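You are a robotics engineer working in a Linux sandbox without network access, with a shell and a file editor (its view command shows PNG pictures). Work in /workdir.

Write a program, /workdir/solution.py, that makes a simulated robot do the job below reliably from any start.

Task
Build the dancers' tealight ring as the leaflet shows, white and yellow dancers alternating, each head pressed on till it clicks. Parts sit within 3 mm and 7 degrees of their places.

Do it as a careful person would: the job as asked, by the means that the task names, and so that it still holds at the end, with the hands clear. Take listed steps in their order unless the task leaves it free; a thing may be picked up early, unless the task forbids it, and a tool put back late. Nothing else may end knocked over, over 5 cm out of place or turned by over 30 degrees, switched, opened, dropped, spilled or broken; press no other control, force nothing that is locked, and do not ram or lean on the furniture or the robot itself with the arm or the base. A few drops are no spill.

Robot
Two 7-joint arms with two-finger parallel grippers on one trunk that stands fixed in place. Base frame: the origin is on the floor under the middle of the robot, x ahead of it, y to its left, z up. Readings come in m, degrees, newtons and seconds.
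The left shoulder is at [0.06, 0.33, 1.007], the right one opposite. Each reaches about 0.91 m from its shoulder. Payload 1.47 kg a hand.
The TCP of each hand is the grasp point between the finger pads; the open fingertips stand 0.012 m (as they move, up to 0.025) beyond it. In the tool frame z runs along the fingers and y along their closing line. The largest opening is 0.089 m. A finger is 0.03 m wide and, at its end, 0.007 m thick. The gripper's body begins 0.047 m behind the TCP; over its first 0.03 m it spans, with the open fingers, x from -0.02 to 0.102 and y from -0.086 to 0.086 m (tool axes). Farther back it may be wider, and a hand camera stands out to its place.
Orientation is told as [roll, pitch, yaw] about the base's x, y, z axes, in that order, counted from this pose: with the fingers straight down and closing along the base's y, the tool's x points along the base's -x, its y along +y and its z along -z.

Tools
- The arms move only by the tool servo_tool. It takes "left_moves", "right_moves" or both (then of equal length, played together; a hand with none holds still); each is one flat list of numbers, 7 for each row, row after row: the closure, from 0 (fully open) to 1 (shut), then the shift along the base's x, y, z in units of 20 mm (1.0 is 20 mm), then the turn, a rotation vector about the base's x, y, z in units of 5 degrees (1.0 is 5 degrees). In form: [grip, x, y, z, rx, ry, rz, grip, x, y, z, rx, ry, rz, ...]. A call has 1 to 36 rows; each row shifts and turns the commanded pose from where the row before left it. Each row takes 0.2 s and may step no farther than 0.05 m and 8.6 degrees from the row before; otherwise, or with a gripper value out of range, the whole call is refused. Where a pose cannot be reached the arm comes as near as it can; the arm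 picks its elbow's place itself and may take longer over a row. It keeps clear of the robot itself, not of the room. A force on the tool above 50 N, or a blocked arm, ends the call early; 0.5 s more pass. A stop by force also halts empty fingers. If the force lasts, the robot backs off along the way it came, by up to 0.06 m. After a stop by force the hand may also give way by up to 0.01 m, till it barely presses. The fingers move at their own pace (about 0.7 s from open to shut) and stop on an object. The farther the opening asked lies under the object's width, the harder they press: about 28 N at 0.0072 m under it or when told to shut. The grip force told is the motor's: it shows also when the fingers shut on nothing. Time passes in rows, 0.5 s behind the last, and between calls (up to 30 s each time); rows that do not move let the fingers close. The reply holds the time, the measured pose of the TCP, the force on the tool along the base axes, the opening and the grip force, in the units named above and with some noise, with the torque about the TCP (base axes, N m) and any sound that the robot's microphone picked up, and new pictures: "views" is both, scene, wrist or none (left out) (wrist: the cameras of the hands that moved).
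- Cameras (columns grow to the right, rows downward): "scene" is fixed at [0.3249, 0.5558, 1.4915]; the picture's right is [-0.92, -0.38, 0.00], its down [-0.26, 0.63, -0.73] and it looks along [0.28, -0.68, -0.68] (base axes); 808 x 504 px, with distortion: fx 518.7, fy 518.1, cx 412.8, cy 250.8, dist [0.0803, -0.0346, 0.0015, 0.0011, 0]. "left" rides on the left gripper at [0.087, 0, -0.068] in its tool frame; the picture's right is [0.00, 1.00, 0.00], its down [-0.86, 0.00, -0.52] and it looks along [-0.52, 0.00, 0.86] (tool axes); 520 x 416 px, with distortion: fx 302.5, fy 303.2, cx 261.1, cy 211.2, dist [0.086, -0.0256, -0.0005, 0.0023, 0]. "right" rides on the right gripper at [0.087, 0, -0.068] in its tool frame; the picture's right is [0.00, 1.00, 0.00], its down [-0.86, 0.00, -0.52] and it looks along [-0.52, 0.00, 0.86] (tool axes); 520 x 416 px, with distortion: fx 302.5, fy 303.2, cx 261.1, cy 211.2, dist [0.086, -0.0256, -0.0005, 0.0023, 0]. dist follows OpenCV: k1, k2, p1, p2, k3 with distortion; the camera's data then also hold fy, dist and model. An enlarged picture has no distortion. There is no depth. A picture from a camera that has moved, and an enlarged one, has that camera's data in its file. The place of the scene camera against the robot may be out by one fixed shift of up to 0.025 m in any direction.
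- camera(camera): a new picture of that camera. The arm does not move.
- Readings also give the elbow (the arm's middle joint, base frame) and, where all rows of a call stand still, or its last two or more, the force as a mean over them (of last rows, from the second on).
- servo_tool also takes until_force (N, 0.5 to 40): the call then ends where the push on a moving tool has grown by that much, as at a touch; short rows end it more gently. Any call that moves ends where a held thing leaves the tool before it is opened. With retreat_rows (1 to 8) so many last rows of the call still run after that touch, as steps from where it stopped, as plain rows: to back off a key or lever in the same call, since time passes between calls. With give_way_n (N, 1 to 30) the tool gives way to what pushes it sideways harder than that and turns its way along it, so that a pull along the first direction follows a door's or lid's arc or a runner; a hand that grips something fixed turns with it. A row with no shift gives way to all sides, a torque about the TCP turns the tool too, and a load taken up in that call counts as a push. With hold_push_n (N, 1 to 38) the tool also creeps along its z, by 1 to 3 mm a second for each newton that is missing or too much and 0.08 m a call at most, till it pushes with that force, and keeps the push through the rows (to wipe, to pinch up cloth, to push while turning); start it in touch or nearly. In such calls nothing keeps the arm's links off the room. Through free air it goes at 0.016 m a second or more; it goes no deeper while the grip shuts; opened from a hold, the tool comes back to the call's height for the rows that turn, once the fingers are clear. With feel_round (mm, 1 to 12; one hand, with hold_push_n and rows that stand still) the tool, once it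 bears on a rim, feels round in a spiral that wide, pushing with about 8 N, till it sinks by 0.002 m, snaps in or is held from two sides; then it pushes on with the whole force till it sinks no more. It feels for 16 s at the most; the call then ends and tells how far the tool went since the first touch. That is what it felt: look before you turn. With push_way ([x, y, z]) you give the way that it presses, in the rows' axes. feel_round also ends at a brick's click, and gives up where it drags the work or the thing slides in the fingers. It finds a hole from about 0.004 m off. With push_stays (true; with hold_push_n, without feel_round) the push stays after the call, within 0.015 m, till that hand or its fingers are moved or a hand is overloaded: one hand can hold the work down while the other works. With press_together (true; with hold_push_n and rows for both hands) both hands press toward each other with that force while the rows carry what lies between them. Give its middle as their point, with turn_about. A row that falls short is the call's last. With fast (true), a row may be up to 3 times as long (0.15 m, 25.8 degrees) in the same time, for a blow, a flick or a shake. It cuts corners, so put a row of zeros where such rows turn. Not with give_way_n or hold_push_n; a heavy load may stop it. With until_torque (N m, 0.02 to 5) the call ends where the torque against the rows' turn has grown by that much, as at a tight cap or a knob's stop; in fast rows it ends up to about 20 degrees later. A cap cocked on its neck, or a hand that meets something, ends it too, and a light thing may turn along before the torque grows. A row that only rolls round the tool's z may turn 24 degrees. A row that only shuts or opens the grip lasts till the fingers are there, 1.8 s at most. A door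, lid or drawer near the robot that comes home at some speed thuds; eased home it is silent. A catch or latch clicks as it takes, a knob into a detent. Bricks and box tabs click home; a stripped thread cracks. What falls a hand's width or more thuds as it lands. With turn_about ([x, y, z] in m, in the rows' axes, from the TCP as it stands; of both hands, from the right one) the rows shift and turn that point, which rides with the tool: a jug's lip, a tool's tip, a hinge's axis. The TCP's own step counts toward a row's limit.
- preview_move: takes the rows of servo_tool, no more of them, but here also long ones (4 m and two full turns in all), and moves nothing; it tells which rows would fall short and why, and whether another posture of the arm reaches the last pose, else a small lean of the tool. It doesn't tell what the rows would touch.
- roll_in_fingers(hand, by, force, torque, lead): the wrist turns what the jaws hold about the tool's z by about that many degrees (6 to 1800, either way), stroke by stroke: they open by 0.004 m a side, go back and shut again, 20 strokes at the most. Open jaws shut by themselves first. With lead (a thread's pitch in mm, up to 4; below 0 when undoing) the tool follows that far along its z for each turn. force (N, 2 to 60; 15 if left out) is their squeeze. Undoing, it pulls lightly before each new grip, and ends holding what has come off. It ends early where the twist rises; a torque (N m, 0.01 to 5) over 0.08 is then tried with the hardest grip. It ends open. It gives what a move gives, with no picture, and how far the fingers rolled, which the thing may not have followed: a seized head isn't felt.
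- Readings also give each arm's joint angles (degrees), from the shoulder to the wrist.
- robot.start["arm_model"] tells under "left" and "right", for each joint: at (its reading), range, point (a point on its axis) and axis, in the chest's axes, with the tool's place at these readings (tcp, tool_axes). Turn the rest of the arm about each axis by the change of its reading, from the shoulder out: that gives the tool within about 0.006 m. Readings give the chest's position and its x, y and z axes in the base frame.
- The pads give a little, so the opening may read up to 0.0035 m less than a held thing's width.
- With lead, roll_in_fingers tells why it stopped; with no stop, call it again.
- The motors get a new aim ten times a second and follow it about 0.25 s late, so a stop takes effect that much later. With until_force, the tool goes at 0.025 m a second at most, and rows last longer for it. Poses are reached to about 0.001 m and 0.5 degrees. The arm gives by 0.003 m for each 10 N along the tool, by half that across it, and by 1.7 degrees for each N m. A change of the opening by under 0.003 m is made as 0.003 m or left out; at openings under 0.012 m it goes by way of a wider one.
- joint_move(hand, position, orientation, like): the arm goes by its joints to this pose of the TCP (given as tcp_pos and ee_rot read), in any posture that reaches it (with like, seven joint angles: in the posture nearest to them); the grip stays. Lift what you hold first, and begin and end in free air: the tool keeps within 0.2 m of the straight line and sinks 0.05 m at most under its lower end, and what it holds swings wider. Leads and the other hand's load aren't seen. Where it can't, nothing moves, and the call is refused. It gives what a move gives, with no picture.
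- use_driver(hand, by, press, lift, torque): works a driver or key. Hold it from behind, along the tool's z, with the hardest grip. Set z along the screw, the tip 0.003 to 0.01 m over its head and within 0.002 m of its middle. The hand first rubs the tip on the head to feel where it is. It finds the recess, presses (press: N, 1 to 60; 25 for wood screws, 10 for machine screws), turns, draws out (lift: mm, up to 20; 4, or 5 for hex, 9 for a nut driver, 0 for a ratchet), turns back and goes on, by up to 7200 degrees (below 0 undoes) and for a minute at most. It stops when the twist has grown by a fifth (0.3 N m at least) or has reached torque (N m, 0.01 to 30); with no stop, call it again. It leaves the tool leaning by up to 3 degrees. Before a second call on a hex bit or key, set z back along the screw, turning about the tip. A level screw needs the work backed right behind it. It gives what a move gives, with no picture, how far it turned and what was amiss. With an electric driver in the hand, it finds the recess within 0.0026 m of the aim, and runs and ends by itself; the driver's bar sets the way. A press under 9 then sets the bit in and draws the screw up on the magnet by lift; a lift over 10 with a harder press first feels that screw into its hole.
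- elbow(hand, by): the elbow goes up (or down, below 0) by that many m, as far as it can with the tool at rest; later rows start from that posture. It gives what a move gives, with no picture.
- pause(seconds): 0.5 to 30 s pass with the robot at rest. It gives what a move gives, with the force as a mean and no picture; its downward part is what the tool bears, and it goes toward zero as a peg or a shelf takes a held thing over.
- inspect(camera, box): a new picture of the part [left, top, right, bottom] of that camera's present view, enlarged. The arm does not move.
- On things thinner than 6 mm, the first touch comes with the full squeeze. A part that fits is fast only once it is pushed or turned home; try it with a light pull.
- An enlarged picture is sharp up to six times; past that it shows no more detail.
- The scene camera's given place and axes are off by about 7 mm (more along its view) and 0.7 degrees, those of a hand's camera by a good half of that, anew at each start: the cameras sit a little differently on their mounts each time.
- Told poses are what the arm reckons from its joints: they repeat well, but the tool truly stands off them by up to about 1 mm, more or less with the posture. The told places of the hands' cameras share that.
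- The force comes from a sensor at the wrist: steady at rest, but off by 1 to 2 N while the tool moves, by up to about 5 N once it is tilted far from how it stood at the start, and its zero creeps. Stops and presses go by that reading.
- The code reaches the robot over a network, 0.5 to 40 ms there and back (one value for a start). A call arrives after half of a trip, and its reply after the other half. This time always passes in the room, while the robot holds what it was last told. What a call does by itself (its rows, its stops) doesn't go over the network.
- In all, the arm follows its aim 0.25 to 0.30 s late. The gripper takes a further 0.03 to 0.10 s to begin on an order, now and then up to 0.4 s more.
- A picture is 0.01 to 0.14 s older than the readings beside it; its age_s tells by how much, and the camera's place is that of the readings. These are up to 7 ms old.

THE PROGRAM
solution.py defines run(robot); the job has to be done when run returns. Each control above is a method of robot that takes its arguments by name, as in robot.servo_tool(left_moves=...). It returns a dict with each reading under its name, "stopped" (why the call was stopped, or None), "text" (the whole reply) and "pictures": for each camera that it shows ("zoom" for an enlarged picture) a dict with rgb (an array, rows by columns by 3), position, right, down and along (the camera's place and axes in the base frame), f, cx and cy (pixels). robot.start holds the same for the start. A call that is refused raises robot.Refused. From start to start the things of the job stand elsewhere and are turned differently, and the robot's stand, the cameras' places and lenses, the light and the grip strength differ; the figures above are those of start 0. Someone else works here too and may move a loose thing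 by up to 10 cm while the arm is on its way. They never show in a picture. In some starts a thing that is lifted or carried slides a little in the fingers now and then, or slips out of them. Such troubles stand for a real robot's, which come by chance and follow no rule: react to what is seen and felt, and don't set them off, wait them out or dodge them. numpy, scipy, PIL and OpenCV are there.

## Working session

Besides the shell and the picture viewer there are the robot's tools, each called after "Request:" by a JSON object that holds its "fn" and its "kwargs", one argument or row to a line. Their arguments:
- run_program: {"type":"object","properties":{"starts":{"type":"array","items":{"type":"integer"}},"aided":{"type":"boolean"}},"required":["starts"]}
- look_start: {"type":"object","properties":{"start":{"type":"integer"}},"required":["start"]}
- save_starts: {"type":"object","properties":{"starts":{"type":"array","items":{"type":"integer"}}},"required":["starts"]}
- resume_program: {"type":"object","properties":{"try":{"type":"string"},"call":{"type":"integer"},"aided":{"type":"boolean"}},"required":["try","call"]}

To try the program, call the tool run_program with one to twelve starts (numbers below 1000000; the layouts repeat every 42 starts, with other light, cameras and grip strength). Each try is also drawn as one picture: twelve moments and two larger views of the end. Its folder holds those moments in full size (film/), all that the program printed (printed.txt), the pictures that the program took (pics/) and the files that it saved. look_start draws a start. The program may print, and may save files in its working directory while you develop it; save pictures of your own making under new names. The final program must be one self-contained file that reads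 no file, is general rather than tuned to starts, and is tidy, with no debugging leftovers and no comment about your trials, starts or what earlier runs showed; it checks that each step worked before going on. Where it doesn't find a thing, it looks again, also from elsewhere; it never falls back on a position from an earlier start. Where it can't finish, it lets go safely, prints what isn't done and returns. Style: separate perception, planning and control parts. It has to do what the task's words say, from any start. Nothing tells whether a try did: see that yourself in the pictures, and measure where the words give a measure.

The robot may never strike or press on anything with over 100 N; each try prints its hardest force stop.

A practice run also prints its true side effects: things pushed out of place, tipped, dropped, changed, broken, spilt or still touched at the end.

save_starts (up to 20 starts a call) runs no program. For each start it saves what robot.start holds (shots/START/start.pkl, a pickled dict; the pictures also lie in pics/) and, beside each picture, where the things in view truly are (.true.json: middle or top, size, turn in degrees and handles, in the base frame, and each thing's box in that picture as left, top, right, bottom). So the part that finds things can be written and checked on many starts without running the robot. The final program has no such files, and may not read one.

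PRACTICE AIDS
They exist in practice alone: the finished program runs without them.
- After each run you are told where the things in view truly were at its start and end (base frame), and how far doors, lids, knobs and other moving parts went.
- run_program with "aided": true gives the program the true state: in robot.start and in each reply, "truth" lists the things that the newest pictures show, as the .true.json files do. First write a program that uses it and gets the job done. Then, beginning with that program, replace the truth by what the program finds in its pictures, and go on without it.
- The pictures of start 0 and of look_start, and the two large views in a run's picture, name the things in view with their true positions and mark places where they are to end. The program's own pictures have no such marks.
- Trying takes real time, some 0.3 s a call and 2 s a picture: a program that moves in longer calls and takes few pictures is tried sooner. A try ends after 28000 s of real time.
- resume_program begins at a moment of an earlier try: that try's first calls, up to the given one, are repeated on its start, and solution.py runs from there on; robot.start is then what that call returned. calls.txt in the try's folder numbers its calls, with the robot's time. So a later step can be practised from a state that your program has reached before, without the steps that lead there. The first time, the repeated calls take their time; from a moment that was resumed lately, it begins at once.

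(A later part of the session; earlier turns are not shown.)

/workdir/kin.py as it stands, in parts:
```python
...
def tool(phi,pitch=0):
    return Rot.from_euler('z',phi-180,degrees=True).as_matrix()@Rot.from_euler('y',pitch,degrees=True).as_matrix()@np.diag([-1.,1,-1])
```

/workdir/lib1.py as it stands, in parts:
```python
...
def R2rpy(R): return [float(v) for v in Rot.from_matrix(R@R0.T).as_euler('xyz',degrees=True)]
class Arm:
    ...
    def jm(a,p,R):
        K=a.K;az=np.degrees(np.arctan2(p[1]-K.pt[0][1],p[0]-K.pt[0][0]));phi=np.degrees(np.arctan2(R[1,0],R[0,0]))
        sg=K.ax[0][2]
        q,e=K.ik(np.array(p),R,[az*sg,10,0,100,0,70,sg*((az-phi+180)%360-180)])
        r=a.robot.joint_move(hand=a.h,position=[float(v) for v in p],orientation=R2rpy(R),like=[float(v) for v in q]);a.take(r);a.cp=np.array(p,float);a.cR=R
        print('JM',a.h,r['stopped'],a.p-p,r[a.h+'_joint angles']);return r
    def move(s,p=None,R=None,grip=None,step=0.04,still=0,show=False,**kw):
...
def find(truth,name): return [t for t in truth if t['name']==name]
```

```bash
cd /workdir; cat > short.sh <<'E'
sed -e 's/; the commanded pose.*//' -e 's/the force on the tool changed by as much as was asked/TOUCH/' -e 's/  */ /g' "$1" | grep -v "^ \[\"stopped\|^ \['stopped" 
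E
sh short.sh runs/006_start0/printed.txt | head -84 | cut -c1-330
```

```text
JM left None [-0.0002 0.0002 0.0002] [-13.0, -24.0, -1.7, 134.7, -0.6, 69.4, -104.4]
JM right None [-0.0001 0.0006 -0.0005] [18.8, -12.2, -0.2, 124.5, 0.0, 67.9, -81.5]
6.0 right p [ 0.5825 -0.4522 0.9307] err [ 0.5 -0.2 0.7] [-0.1 -0.1 -0. ] w 0.0708 F [0. 0.4 0. ]
6.8 right p [ 0.582 -0.4519 0.9308] err [0. 0.1 0.8] [ 0. -0.1 -0. ] w 0.0708 F [-0.3 0.1 0. ]
8.2 right p [ 0.5816 -0.4526 0.7763] err [-0.4 -0.6 0.2] [ 0. -0.1 -0. ] w 0.0708 F [-1.2 0.4 2.3]
9.9 right p [ 0.5819 -0.4523 0.7759] err [-0.1 -0.3 -0.2] [0. 0. 0.] w 0.0461 F [-0.3 0.7 -0.1]
INHAND grasp brass holder [ 0.3 0.2 23.9] 0 9.0
11.5 right p [ 0.5818 -0.4522 0.9309] err [-0.2 -0.2 0.9] [0. 0. 0.] w 0.0461 F [ 0. -0.2 -1.2]
14.2 right p [ 0.6868 -0.029 0.9313] err [-0.2 0. 1.3] [ 0.1 0. -0. ] w 0.0461 F [-0.1 -0.1 -1. ]
INHAND carried brass holder [ 0.2 -0.8 24.3] 0 9.0
15.7 right p [ 0.6868 -0.0287 0.8012] err [-0.2 0.3 1.1] [-0. 0.1 -0. ] w 0.0461 F [ 0.1 0.5 -1. ]
STOP stopped in row 6 (right hand): TOUCH
17.3 right p [ 0.6873 -0.0289 0.792 ] err [0.3 0.1 9.9] [ 0. 0. -0.1] w 0.0461 F [ 0. -0.6 -1.7]
35.0 right p [ 0.6873 -0.0258 0.7832] err [ 0. 3.1 -8.8] [-0. 0.1 -0.4] w 0.0461 F [-2.3 -1.8 7.7]
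 ['the right tool went since the first touch: [0.0004, 0.0026, -0.0007]']
37.1 right p [ 0.6871 -0.0256 0.7832] err [-0.2 0.2 0. ] [-0. 0.1 -0.4] w 0.0664 F [ 0. 0.4 -0.1]
39.2 right p [ 0.6863 -0.0306 0.923 ] err [-0.7 -1.6 -7. ] [-0. 0.1 0.1] w 0.0664 F [-0.1 0.2 -0.5]
INHAND done brass holder [ 4.4 1.2 163. ] 0 9.0
41.5 right p [ 0.7236 -0.0957 0.9229] err [-120.4 191.3 -7.1] [-0. 0.1 -0. ] w 0.0631 F [-0.2 0.6 -0.2]
42.3 right p [ 0.7236 -0.0957 0.9229] err [-120.4 191.3 -7.1] [-0. 0.2 0. ] w 0.0631 F [-0.2 0.6 0. ]
43.8 right p [ 0.7241 -0.0961 0.7783] err [-119.9 190.9 -5.4] [-0. 0.1 -0. ] w 0.0636 F [0.2 0.4 3.1]
45.2 right p [ 0.7243 -0.0958 0.7825] err [-119.7 191.2 -1.2] [-0.1 0.2 0. ] w 0.0 F [-2.7 -0.7 9.1]
INHAND grasp battery tealight [-209.1 84.6 19.4] 0 -162.0
STOP stopped in row 3 (right hand): the held thing left the tool
46.1 right p [ 0.7237 -0.0961 0.8508] err [-120.3 190.9 -79.2] [-0.1 -0. -0. ] w 0.0 F [-0.4 0.4 -0.3]
47.4 right p [ 0.6874 -0.0288 0.9305] err [0.4 0.2 0.5] [-0. 0.1 0. ] w 0.0 F [-0.2 0.1 0.6]
INHAND carried battery tealight [-281.8 109.1 167.2] 0 -162.0
49.0 right p [ 0.687 -0.0291 0.8091] err [ 0. -0.1 -0.6] [0. 0. 0.] w 0.0 F [ 0.3 0.3 -0.3]
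51.0 right p [ 0.687 -0.0289 0.7918] err [0. 0.1 0.1] [0. 0. 0.] w 0.0 F [-0.1 0.2 0.2]
52.1 right p [ 0.6882 -0.0297 0.7927] err [ 1.2 -0.7 1. ] [0.1 0.2 0.1] w 0.0596 F [ 2.2 -1.3 1.1]
53.6 right p [ 0.6872 -0.0291 0.9303] err [ 0.2 -0.1 0.3] [-0.1 -0. 0. ] w 0.0575 F [-0.4 0.4 0.5]
INHAND done battery tealight [-281.8 109.6 166.3] 0 -162.0
56.5 right p [ 0.6711 -0.4377 0.9293] err [-0.9 0.3 -0.7] [-0.3 -0.1 -0.1] w 0.0776 F [ 0.1 0.6 -0.2]
57.3 right p [ 0.6724 -0.4379 0.9299] err [-0.6 0.1 -0.1] [-0.1 -0. -0. ] w 0.0776 F [-0.2 0.3 -0.1]
59.2 right p [ 0.6724 -0.4378 0.8127] err [-0.6 0.2 0.3] [-0.1 -0. -0. ] w 0.0776 F [-0.1 0.4 0.2]
61.8 right p [ 0.6723 -0.4378 0.8127] err [-0.7 0.2 0.3] [-0.1 -0. -0. ] w 0.0528 F [-0.2 0.5 -0.1]
INHAND grasp clear tube shade [-0.2 -0.3 34.7] 0 91.0
63.8 right p [ 0.6726 -0.4377 0.929 ] err [-0.4 0.3 -1. ] [-0.1 -0. -0. ] w 0.0528 F [ 0. 0.4 -0.2]
66.5 right p [ 0.6874 -0.0295 0.9303] err [ 0.4 -0.5 0.3] [-0.1 0.1 0.1] w 0.0528 F [-0.4 0. 0.1]
INHAND carried clear tube shade [-0.5 -0.5 35.3] 0 91.0
67.7 right p [ 0.6869 -0.029 0.846 ] err [-0.1 0. -0.4] [-0.2 0.1 0. ] w 0.0528 F [ 0. 0.6 -0.1]
STOP stopped in row 3 (right hand): TOUCH
68.9 right p [ 0.6871 -0.0289 0.8446] err [ 0.1 0.1 16.2] [-0.1 -0. -0. ] w 0.0528 F [0. 0. 0.3]
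STOP stopped in row 2 (right hand): it sank and bears again, or is held from two sides
76.7 right p [ 0.684 -0.0249 0.8305] err [ -3.1 4. -14.1] [ 0.4 0.1 -0. ] w 0.0528 F [0.1 0.4 0.7]
 ['the right tool went since the first touch: [-0.0036, 0.0042, -0.0138]', 'stopped in row 2 (right hand): it sank and bears again, or is held from two sides
78.5 right p [ 0.6839 -0.0247 0.8313] err [-0.1 0.2 0.8] [0. 0. 0.] w 0.0728 F [ 0. 0. -0.1]
79.8 right p [ 0.6866 -0.029 0.9313] err [-0.4 0. 1.3] [-0. 0.1 -0. ] w 0.0728 F [0.2 0. 0.5]
INHAND done clear tube shade [ 5.1 -2.1 136.3] 0 91.0
82.2 right p [ 0.4491 -0.2504 1.0009] err [-0.9 -0.4 0.9] [-0.1 0.2 -0. ] w 0.0728 F [-0.1 -0.2 -0.1]
84.7 left p [0.5543 0.2814 0.9503] err [-0.7 1.4 0.3] [ 0.1 -0.1 0.3] w 0.0308 F [-0.3 -0.1 0.1]
86.7 left p [0.5548 0.2802 0.8302] err [-0.2 0.2 0.2] [ 0.1 -0.1 0.4] w 0.0308 F [-0.1 0.1 0.1]
88.3 left p [0.5548 0.2802 0.8301] err [-0.2 0.2 0.1] [ 0.1 -0.1 0.4] w 0.008 F [-0.1 0. 0.1]
INHAND grasp dancer [ 0.1 -0.3 39.1] 0 -86.0
89.5 left p [0.5544 0.2804 0.8506] err [-0.6 0.4 0.6] [ 0.1 -0.1 0.4] w 0.008 F [ 0. -0.1 -0.2]
90.7 left p [0.5541 0.28 0.941 ] err [-0.9 0. 1. ] [ 0.1 -0.2 0.4] w 0.008 F [ 0.1 -0.1 -0.2]
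93.3 left p [0.6817 0.0094 0.9405] err [-42.6 87.9 0.5] [ 0.1 0.1 -13.6] w 0.008 F [ 0.2 -0.1 0. ]
INHAND carried dancer [ 0.1 -0.4 38.5] 0 -129.0
STOP stopped in row 3 (left hand): the force on the tool passed its limit at 50 N (the readings are from after the stop)
94.6 left p [0.6857 0.0114 0.9076] err [-38.6 89.9 61.6] [ 0.3 1.3 -13.9] w 0.008 F [-0.2 1. 1.3]
STOP stopped in row 2 (left hand): TOUCH
95.6 left p [0.6863 0.0112 0.9076] err [-38. 89.7 79.6] [0.2 0.1 0. ] w 0.008 F [0.5 0.2 1.9]
112.8 left p [0.6887 0.011 0.9075] err [ 2.4 -0.2 -0.1] [0.1 0.1 1.3] w 0.008 F [-2.8 2.4 8. ]
 ['the left tool went since the first touch: [0.0024, -0.0002, 0.0003]']
114.2 left p [0.6888 0.0111 0.9075] err [0.1 0.1 0. ] [0.1 0.1 1.3] w 0.0192 F [-0.3 0.1 -0.2]
 ['heard: thud']
115.0 left p [ 0.6929 -0.001 0.9082] err [-31.4 77.5 -31.8] [0.1 0.1 0.3] w 0.0192 F [ 0.4 -0.1 -0.4]
INHAND done dancer [-152.6 -38.8 166.8] 90 -179.0
117.9 left p [0.5919 0.3641 0.9186] err [-32.1 79.1 -31.4] [0.2 0.2 0.3] w 0.0312 F [0.1 0.2 0.2]
119.1 left p [0.5926 0.3627 0.7993] err [-31.4 77.7 -30.7] [ 0.1 -0.2 0.3] w 0.0312 F [-0.3 -0.1 -0.6]
120.3 left p [0.5926 0.3629 0.799 ] err [-31.4 77.9 -31. ] [ 0.1 -0.2 0.3] w 0.0 F [ 0.4 -0.2 0. ]
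INHAND grasp dancer [ 79.7 -26.3 8. ] 0 -86.0
121.6 left p [0.5928 0.3634 0.8192] err [-31.2 78.4 -30.8] [ 0.1 -0.1 0.3] w 0.0 F [0. 0. 0.3]
122.8 left p [0.5924 0.3636 0.9089] err [-31.6 78.6 -31.1] [ 0.1 -0.1 0.3] w 0.0 F [-0.3 0.2 -0.6]
126.1 left p [0.7145 0.0578 0.9087] err [-34. 79.2 -31.3] [0.2 0.6 0.2] w 0.0 F [0. 0. 0.1]
INHAND carried dancer [-143.5 -1.2 117. ] 0 -86.0
127.4 left p [0.7166 0.0575 0.8161] err [-31.9 78.9 -29.9] [-0.1 -0.2 0.2] w 0.0 F [-0.4 -0.2 -0.2]
129.4 left p [0.7165 0.0575 0.7968] err [-32. 78.9 -31.2] [-0.2 -0.2 0.2] w 0.0 F [-0.1 0. 0.2]
130.3 left p [0.7165 0.0575 0.7967] err [-32. 78.9 -31.3] [-0.2 -0.2 0.2] w 0.02 F [0. 0. 0.2]
132.0 left p [0.7156 0.0585 0.9094] err [-32.9 79.9 -30.6] [0.1 0.5 0.3] w 0.02 F [0.3 0.4 0.3]
INHAND done dancer [-142.8 0. 117.9] 0 -86.0
133.1 left p [0.7099 0.1053 0.9111] err [ 15.9 -184.7 -38.9] [ 0. -0.4 -2.6] w 0.0308 F [ 0.1 0. -0.2]
133.8 left p [0.7113 0.1049 0.8998] err [ 17.3 -185.1 69.8] [-0.1 -0.5 -2.2] w 0.0308 F [-1.1 0. -0.7]
135.0 left p [0.7117 0.1049 0.9003] err [ 17.7 -185.1 70.3] [-0.1 -0.7 -2. ] w 0.0 F [-0.6 -0.3 0.2]
```

View /workdir/runs/006_start0/film.png

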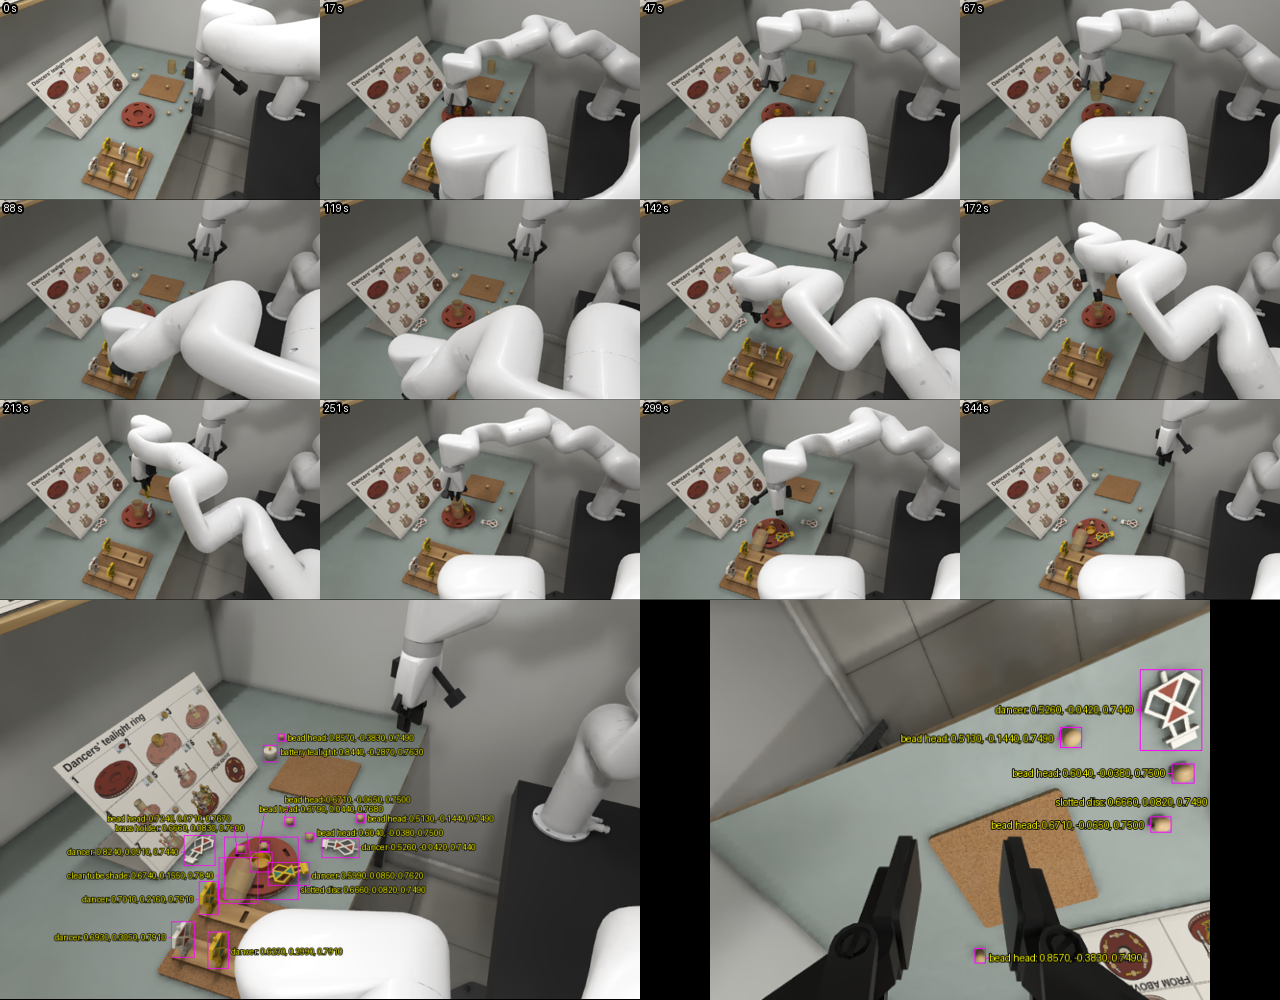

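```bash
cd /workdir
cat > exp1.py <<'E'
def tip(w): return 0.012+0.013*np.sqrt(max(0,1-(w/0.0888)**2))
def G(w): return float(np.clip(1-w/0.0888,0,1))
def near(r,name,p):
    l=find(r.get('truth',[]),name)
    return min(l,key=lambda t:np.linalg.norm(np.array(t['centre'])-p)) if l else None
def run(robot):
    T=robot.start['truth']
    L=Arm(robot,'left');A=Arm(robot,'right')
    disc=find(T,'slotted disc')[0];D=np.array(disc['centre'])
    L.jm([0.4,0.42,1.0],tool(-90));A.jm([0.45,-0.2,1.0],tool(100))
    for k in range(14):
        r=robot.servo_tool(right_moves=[0,0.01,0,0,0,0,0],views='none');print(r['right_tcp_pos'],r['right_joint angles'])
    for k in range(8):
        try:
            r=robot.joint_move(hand='right',position=[0.45+0.0002*k,-0.2,1.0],orientation=R2rpy(tool(100)),like=r['right_joint angles']);print('jm',r['right_tcp_pos'],r['right_joint angles'],r['clock'])
        except robot.Refused as e: print(e)
    for x in (0.75,0.765,0.775,0.785):
        A.jm([0.6,-0.4,0.9],tool(90));print(x,robot.preview_move(right_moves=[0,(x-0.6)/0.02,0.07/0.02,-0.07/0.02,0,0,0])['text'])
    def look(a,phi,pitch,dist,off=(0,0)):
        R=tool(phi,pitch);along=R@np.array([-0.518,0,0.855]);c=np.array([D[0]+off[0],D[1]+off[1],0.758])-along*dist
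        a.jm(c-R@[0.087,0,-0.068],R);robot.camera(camera=a.h)
    for phi,pitch,dist in((40,31,0.3),(130,0,0.24),(-50,0,0.24),(40,0,0.24),(40,31,0.2),(170,10,0.22)):look(A,phi,pitch,dist)
    A.jm([0.45,-0.25,1.0],tool(100))
    for phi,pitch,dist in((-40,31,0.3),(-130,0,0.24),(50,0,0.24),(-40,0,0.24),(-40,31,0.2),(-170,10,0.22)):look(L,phi,pitch,dist)
    ds=find(T,'dancer');t=ds[5];d=np.array(t['centre'])
    L.jm([d[0],d[1],0.95],tool(t['yaw']));L.move(grip=0.65);L.move([d[0],d[1],0.83]);L.move(grip=1)
    L.move([d[0],d[1],0.85],step=0.01);L.move([d[0],d[1],0.94])
    a=disc['yaw']+30+180;e=np.array([np.cos(np.radians(a)),np.sin(np.radians(a)),0]);s=D+0.062*e;tn=np.array([-e[1],e[0],0]);s[2]=0
    phi=(a+90+160)%180-160
    L.jm(s+[0,0,0.9],tool(phi));L.move(s+[0,0,0.846],views='wrist')
    for dr,dt in [(0,0),(.5,0),(1,0),(1.5,0),(-.5,0),(-1,0),(-1.5,0),(0,1),(0,-1),(0,2),(0,-2)]:
        p=s+e*dr/1000+tn*dt/1000
        L.move(p+[0,0,0.844]);L.move(p+[0,0,0.835],until_force=2,step=0.001)
        print('TRIAL',dr,dt,'radial %.1f tang %.1f z %.1f'%((L.p-s)@e*1000,(L.p-s)@tn*1000,L.p[2]*1000))
        L.move([L.cp[0],L.cp[1],0.844])
    for dr,dt in [(1.5,0),(-1.5,1.5),(1.,-2.5)]:
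        r=robot.camera(camera='left');disc=near(r,'slotted disc',D);print(disc,near(r,'dancer',L.p))
        D=np.array(disc['centre']);s=D+0.062*e;s[2]=0
        p=s+e*dr/1000+tn*dt/1000
        L.jm(p+[0,0,0.86],tool(phi));L.move(p+[0,0,0.844]);L.move(p+[0,0,0.835],until_force=2,step=0.001)
        L.move(hold_push_n=5,feel_round=4,still=1);L.cp=L.p.copy()
        print('FEEL',dr,dt,'radial %.1f tang %.1f z %.1f'%((L.p-s)@e*1000,(L.p-s)@tn*1000,L.p[2]*1000))
        L.move([L.cp[0],L.cp[1],0.86])
    r=robot.camera(camera='left');disc=near(r,'slotted disc',D);print(disc,near(r,'dancer',L.p))
E
cat kin.py lib1.py exp1.py > solution.py
```

```text
(no output)
```

Request:
{"fn": "run_program", "kwargs": {
  "starts": [1],
  "aided": true
}}

```text
start 1: the program ran to its end; ended at 157 s after 117 calls; force stops 0; side effects: ring dancer5 is still touched; picture: runs/007_start1/film.png
truly, at the start (base frame, m): slotted disc middle [0.492, 0.018, 0.749], turned -73.0 degrees; dancer middle [0.405, 0.316, 0.791], turned -81.0 degrees; dancer middle [0.474, 0.327, 0.791], turned -81.0 degrees; dancer middle [0.543, 0.338, 0.791], turned -81.0 degrees; dancer middle [0.558, 0.249, 0.791], turned -81.0 degrees; dancer middle [0.489, 0.238, 0.791], turned -81.0 degrees; dancer middle [0.42, 0.227, 0.791], turned -81.0 degrees; brass holder middle [0.345, 0.04, 0.752], turned 33.0 degrees; battery tealight middle [0.527, -0.3, 0.77], turned -89.0 degrees; clear tube shade middle [0.572, -0.238, 0.785], turned -89.0 degrees; bead head middle [0.349, -0.193, 0.749], turned -91.0 degrees; bead head middle [0.699, -0.319, 0.749], turned -121.0 degrees; bead head middle [0.658, -0.378, 0.749], turned -146.0 degrees; bead head middle [0.341, -0.267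, 0.749], turned 2.0 degrees; bead head middle [0.472, -0.238, 0.757], turned -89.0 degrees; bead head middle [0.506, -0.387, 0.749], turned -143.0 degrees
truly, at the end (base frame, m): slotted disc middle [0.488, 0.018, 0.749], turned -73.0 degrees; dancer middle [0.405, 0.316, 0.791], turned -81.0 degrees; dancer middle [0.474, 0.327, 0.791], turned -81.0 degrees; dancer middle [0.543, 0.338, 0.791], turned -81.0 degrees; dancer middle [0.558, 0.249, 0.791], turned -81.0 degrees; dancer middle [0.489, 0.238, 0.791], turned -81.0 degrees; dancer middle [0.444, 0.059, 0.82], turned -133.0 degrees; brass holder middle [0.345, 0.04, 0.752], turned 33.0 degrees; battery tealight middle [0.527, -0.3, 0.77], turned -89.0 degrees; clear tube shade middle [0.572, -0.238, 0.785], turned -89.0 degrees; bead head middle [0.349, -0.193, 0.749], turned -91.0 degrees; bead head middle [0.699, -0.319, 0.749], turned -121.0 degrees; bead head middle [0.658, -0.378, 0.749], turned -146.0 degrees; bead head middle [0.341, -0.267, 0.749], turned 2.0 degrees; bead head middle [0.472, -0.238, 0.757], turned -89.0 degrees; bead head middle [0.506, -0.387, 0.749], turned -143.0 degrees
stopped in row 6 (left hand): the force on the tool changed by as much as was asked; the commanded pose now lies on the row's line, as far along as the tool got
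126.9 left p [0.4467 0.0595 0.8409] err [1.  0.3 5.9] [-0.1 -0.2  0.2] w 0.008 F [0.  0.5 0.6]
     ["stopped in row 6 (left hand): the force on the tool changed by as much as was asked; the commanded pose now lies on the row's line, as far along as the tool got"]
144.9 left p [0.4471 0.0597 0.8317] err [ 0.4  0.2 -9.2] [ 0.1 -0.2  0.8] w 0.008 F [-2.9  1.3  5.1]
     ['the left tool went since the first touch: [0.0006, 0.0002, -0.0004]']
FEEL -1.5 1.5 radial -2.1 tang 0.2 z 831.7
145.6 left p [0.4477 0.0614 0.8569] err [ 0.6  1.7 -3.1] [ 0.1  0.3 -0.1] w 0.008 F [-0.5  0.4 -0.3]
{'name': 'slotted disc', 'centre': [0.489, 0.018, 0.749], 'size': [0.16, 0.16, 0.018], 'yaw': -73.0, 'tilt': 0, 'foot_top_z': [0.74, 0.758]} {'name': 'dancer', 'centre': [0.447, 0.061, 0.817], 'size': [0.052, 0.008, 0.087], 'yaw': -133.0, 'tilt': 0, 'foot_top_z': [0.773, 0.861]}
JM left None [-0.     -0.0003  0.0005] [30.5, 7.9, 4.3, 126.3, -0.8, 45.7, -97.7]
147.2 left p [0.4448 0.063  0.8446] err [0.2 0.2 0.6] [0.1 0.1 0.1] w 0.008 F [-0.4  0.1  0.1]
STOP stopped in row 5 (left hand): the force on the tool changed by as much as was asked; the commanded pose now lies on the row's line, as far along as the tool got
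148.7 left p [0.4446 0.0629 0.8419] err [-0.   0.1  6.9] [0.1 0.1 0.1] w 0.008 F [-0.2  0.   0.5]
     ["stopped in row 5 (left hand): the force on the tool changed by as much as was asked; the commanded pose now lies on the row's line, as far along as the tool got"]
STOP stopped in row 2 (left hand): it sank and bears again, or is held from two sides; the commanded pose is now the measured one
155.9 left p [0.444  0.06   0.8319] err [ -0.6  -2.9 -10. ] [ 0.2  0.2 -0. ] w 0.008 F [0.2 0.  0.9]
     ['the left tool went since the first touch: [-0.0008, -0.003, -0.0101]', 'stopped in row 2 (left hand): it sank and bears again, or is held from two sides; the commanded pose is now the measured one']
FEEL 1.0 -2.5 radial -0.4 tang -0.0 z 831.9
156.7 left p [0.4437 0.0598 0.8598] err [-0.3 -0.2 -0.2] [-0.1 -0.1  0.1] w 0.008 F [-0.3  0.2  0.1]
{'name': 'slotted disc', 'centre': [0.488, 0.018, 0.749], 'size': [0.16, 0.16, 0.018], 'yaw': -73.0, 'tilt': 0, 'foot_top_z': [0.74, 0.758]} {'name': 'dancer', 'centre': [0.444, 0.059, 0.82], 'size': [0.052, 0.008, 0.087], 'yaw': -133.0, 'tilt': 1, 'foot_top_z': [0.776, 0.863]}
```

```bash
cd /workdir; R=$(ls -d runs/* | tail -1); sh short.sh $R/printed.txt | grep -v "^JM\| left p \|^STOP stopped in row . (left hand): TOUCH" | cut -c1-260
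```

```text
[0.4501, -0.2001, 0.9997] [17.5, -12.1, 0.8, 124.3, 0.3, 68.0, -81.9]
[0.4501, -0.2001, 0.9996] [17.5, -12.1, 0.8, 124.3, 0.3, 68.0, -81.9]
[0.4501, -0.2001, 0.9997] [17.5, -12.1, 0.8, 124.3, 0.3, 68.0, -81.9]
[0.4509, -0.1995, 0.9996] [17.6, -11.9, 0.8, 124.1, 0.3, 68.0, -81.9]
[0.451, -0.1995, 0.9996] [17.5, -11.9, 0.8, 124.1, 0.3, 68.0, -81.9]
[0.451, -0.1995, 0.9996] [17.5, -11.9, 0.8, 124.1, 0.3, 68.0, -81.9]
[0.451, -0.1995, 0.9996] [17.5, -11.9, 0.8, 124.1, 0.3, 68.0, -81.9]
[0.4516, -0.2005, 0.9999] [17.5, -11.9, 0.7, 124.1, 0.3, 68.0, -82.0]
[0.4516, -0.2005, 0.9999] [17.5, -11.9, 0.7, 124.1, 0.3, 68.0, -82.0]
[0.4524, -0.1999, 0.9998] [17.5, -11.7, 0.7, 123.9, 0.3, 68.0, -82.0]
[0.4524, -0.2, 0.9999] [17.5, -11.7, 0.7, 123.9, 0.3, 68.0, -82.0]
[0.4524, -0.2, 0.9999] [17.5, -11.7, 0.7, 123.9, 0.3, 68.0, -82.0]
[0.4524, -0.2, 0.9999] [17.5, -11.7, 0.7, 123.9, 0.3, 68.0, -82.0]
[0.4524, -0.2, 0.9999] [17.5, -11.7, 0.7, 123.9, 0.3, 68.0, -82.0]
jm [0.4501, -0.1999, 0.9998] [17.5, -12.1, 0.8, 124.3, 0.3, 68.0, -81.9] 15.8
jm [0.4502, -0.2, 0.9998] [17.5, -12.1, 0.8, 124.3, 0.3, 68.0, -81.9] 16.6
jm [0.4502, -0.2, 0.9998] [17.5, -12.1, 0.8, 124.3, 0.3, 68.0, -81.9] 17.3
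jm [0.4502, -0.2, 0.9998] [17.5, -12.1, 0.8, 124.3, 0.3, 68.0, -81.9] 18.1
jm [0.4509, -0.1995, 0.9996] [17.5, -11.9, 0.8, 124.1, 0.3, 68.0, -81.9] 18.8
jm [0.451, -0.1995, 0.9996] [17.5, -11.9, 0.8, 124.1, 0.3, 68.0, -81.9] 19.6
jm [0.4509, -0.1995, 0.9996] [17.5, -11.9, 0.8, 124.1, 0.3, 68.0, -81.9] 20.4
jm [0.4509, -0.1995, 0.9996] [17.5, -11.9, 0.8, 124.1, 0.3, 68.0, -81.9] 21.1
0.75 every row is in reach
0.765 every row is in reach
0.775 every row is in reach
0.785 right hand would fall short: row 1 (row 1: the arm is stretched; short by 0.004 m and 0.0 degrees; no clear posture reaches the last pose from here; it does with the tool turned by [0.0, -15.0, 0.0] degrees about the base axes)
TRIAL 0 0 radial -0.5 tang -0.2 z 835.5
TRIAL 0.5 0 radial 0.8 tang 0.5 z 839.6
STOP stopped in row 10 (left hand): TOUCH
TRIAL 1 0 radial 0.1 tang -0.9 z 837.6
TRIAL 1.5 0 radial 1.5 tang 0.0 z 839.5
TRIAL -0.5 0 radial -0.2 tang 0.0 z 837.8
TRIAL -1 0 radial -0.9 tang 0.4 z 837.9
TRIAL -1.5 0 radial -1.7 tang -0.4 z 841.9
TRIAL 0 1 radial 0.2 tang 0.7 z 841.3
TRIAL 0 -1 radial 0.0 tang -0.3 z 835.4
TRIAL 0 2 radial -0.6 tang 2.5 z 842.5
TRIAL 0 -2 radial 0.2 tang -1.9 z 842.4
{'name': 'slotted disc', 'centre': [0.491, 0.019, 0.749], 'size': [0.16, 0.16, 0.018], 'yaw': -73.0, 'tilt': 0, 'foot_top_z': [0.74, 0.758]} {'name': 'dancer', 'centre': [0.447, 0.062, 0.803], 'size': [0.052, 0.008, 0.087], 'yaw': -133.0, 'tilt': 0, 'foot_top_
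STOP stopped in row 2 (left hand): it sank and bears again, or is held from two sides
 ['the left tool went since the first touch: [0.0033, -0.0018, -0.0099]', 'stopped in row 2 (left hand): it sank and bears again, or is held from two sides
FEEL 1.5 0 radial -2.3 tang -1.0 z 832.5
{'name': 'slotted disc', 'centre': [0.491, 0.019, 0.749], 'size': [0.16, 0.16, 0.018], 'yaw': -73.0, 'tilt': 0, 'foot_top_z': [0.74, 0.758]} {'name': 'dancer', 'centre': [0.447, 0.06, 0.819], 'size': [0.052, 0.008, 0.087], 'yaw': -133.0, 'tilt': 1, 'foot_top_z
 ['the left tool went since the first touch: [0.0006, 0.0002, -0.0004]']
FEEL -1.5 1.5 radial -2.1 tang 0.2 z 831.7
{'name': 'slotted disc', 'centre': [0.489, 0.018, 0.749], 'size': [0.16, 0.16, 0.018], 'yaw': -73.0, 'tilt': 0, 'foot_top_z': [0.74, 0.758]} {'name': 'dancer', 'centre': [0.447, 0.061, 0.817], 'size': [0.052, 0.008, 0.087], 'yaw': -133.0, 'tilt': 0, 'foot_top_
STOP stopped in row 2 (left hand): it sank and bears again, or is held from two sides
 ['the left tool went since the first touch: [-0.0008, -0.003, -0.0101]', 'stopped in row 2 (left hand): it sank and bears again, or is held from two sides
FEEL 1.0 -2.5 radial -0.4 tang -0.0 z 831.9
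{'name': 'slotted disc', 'centre': [0.488, 0.018, 0.749], 'size': [0.16, 0.16, 0.018], 'yaw': -73.0, 'tilt': 0, 'foot_top_z': [0.74, 0.758]} {'name': 'dancer', 'centre': [0.444, 0.059, 0.82], 'size': [0.052, 0.008, 0.087], 'yaw': -133.0, 'tilt': 1, 'foot_top_z
```

```bash
cd /workdir
cat > exp2.py <<'E'
def run(robot):
    T=robot.start['truth']
    L=Arm(robot,'left');A=Arm(robot,'right')
    disc=find(T,'slotted disc')[0];D=np.array(disc['centre'])
    def at(a,c,phi,pitch):
        R=tool(phi,pitch);a.jm(np.array(c)-R@[0.087,0,-0.068],R);return robot.camera(camera=a.h)
    at(L,[0.55,0.36,1.2],0,31)
    at(A,[0.6,-0.28,1.2],0,31)
    for b in([0,0,280,224],[240,0,520,224],[0,150,280,374],[240,150,520,374]):robot.inspect(camera='right',box=b)
    at(A,[0.55,0.0,1.2],0,31)
    at(A,[0.48,-0.25,1.1],0,31)
E
cat kin.py lib1.py exp2.py > solution.py
```

```text
(no output)
```

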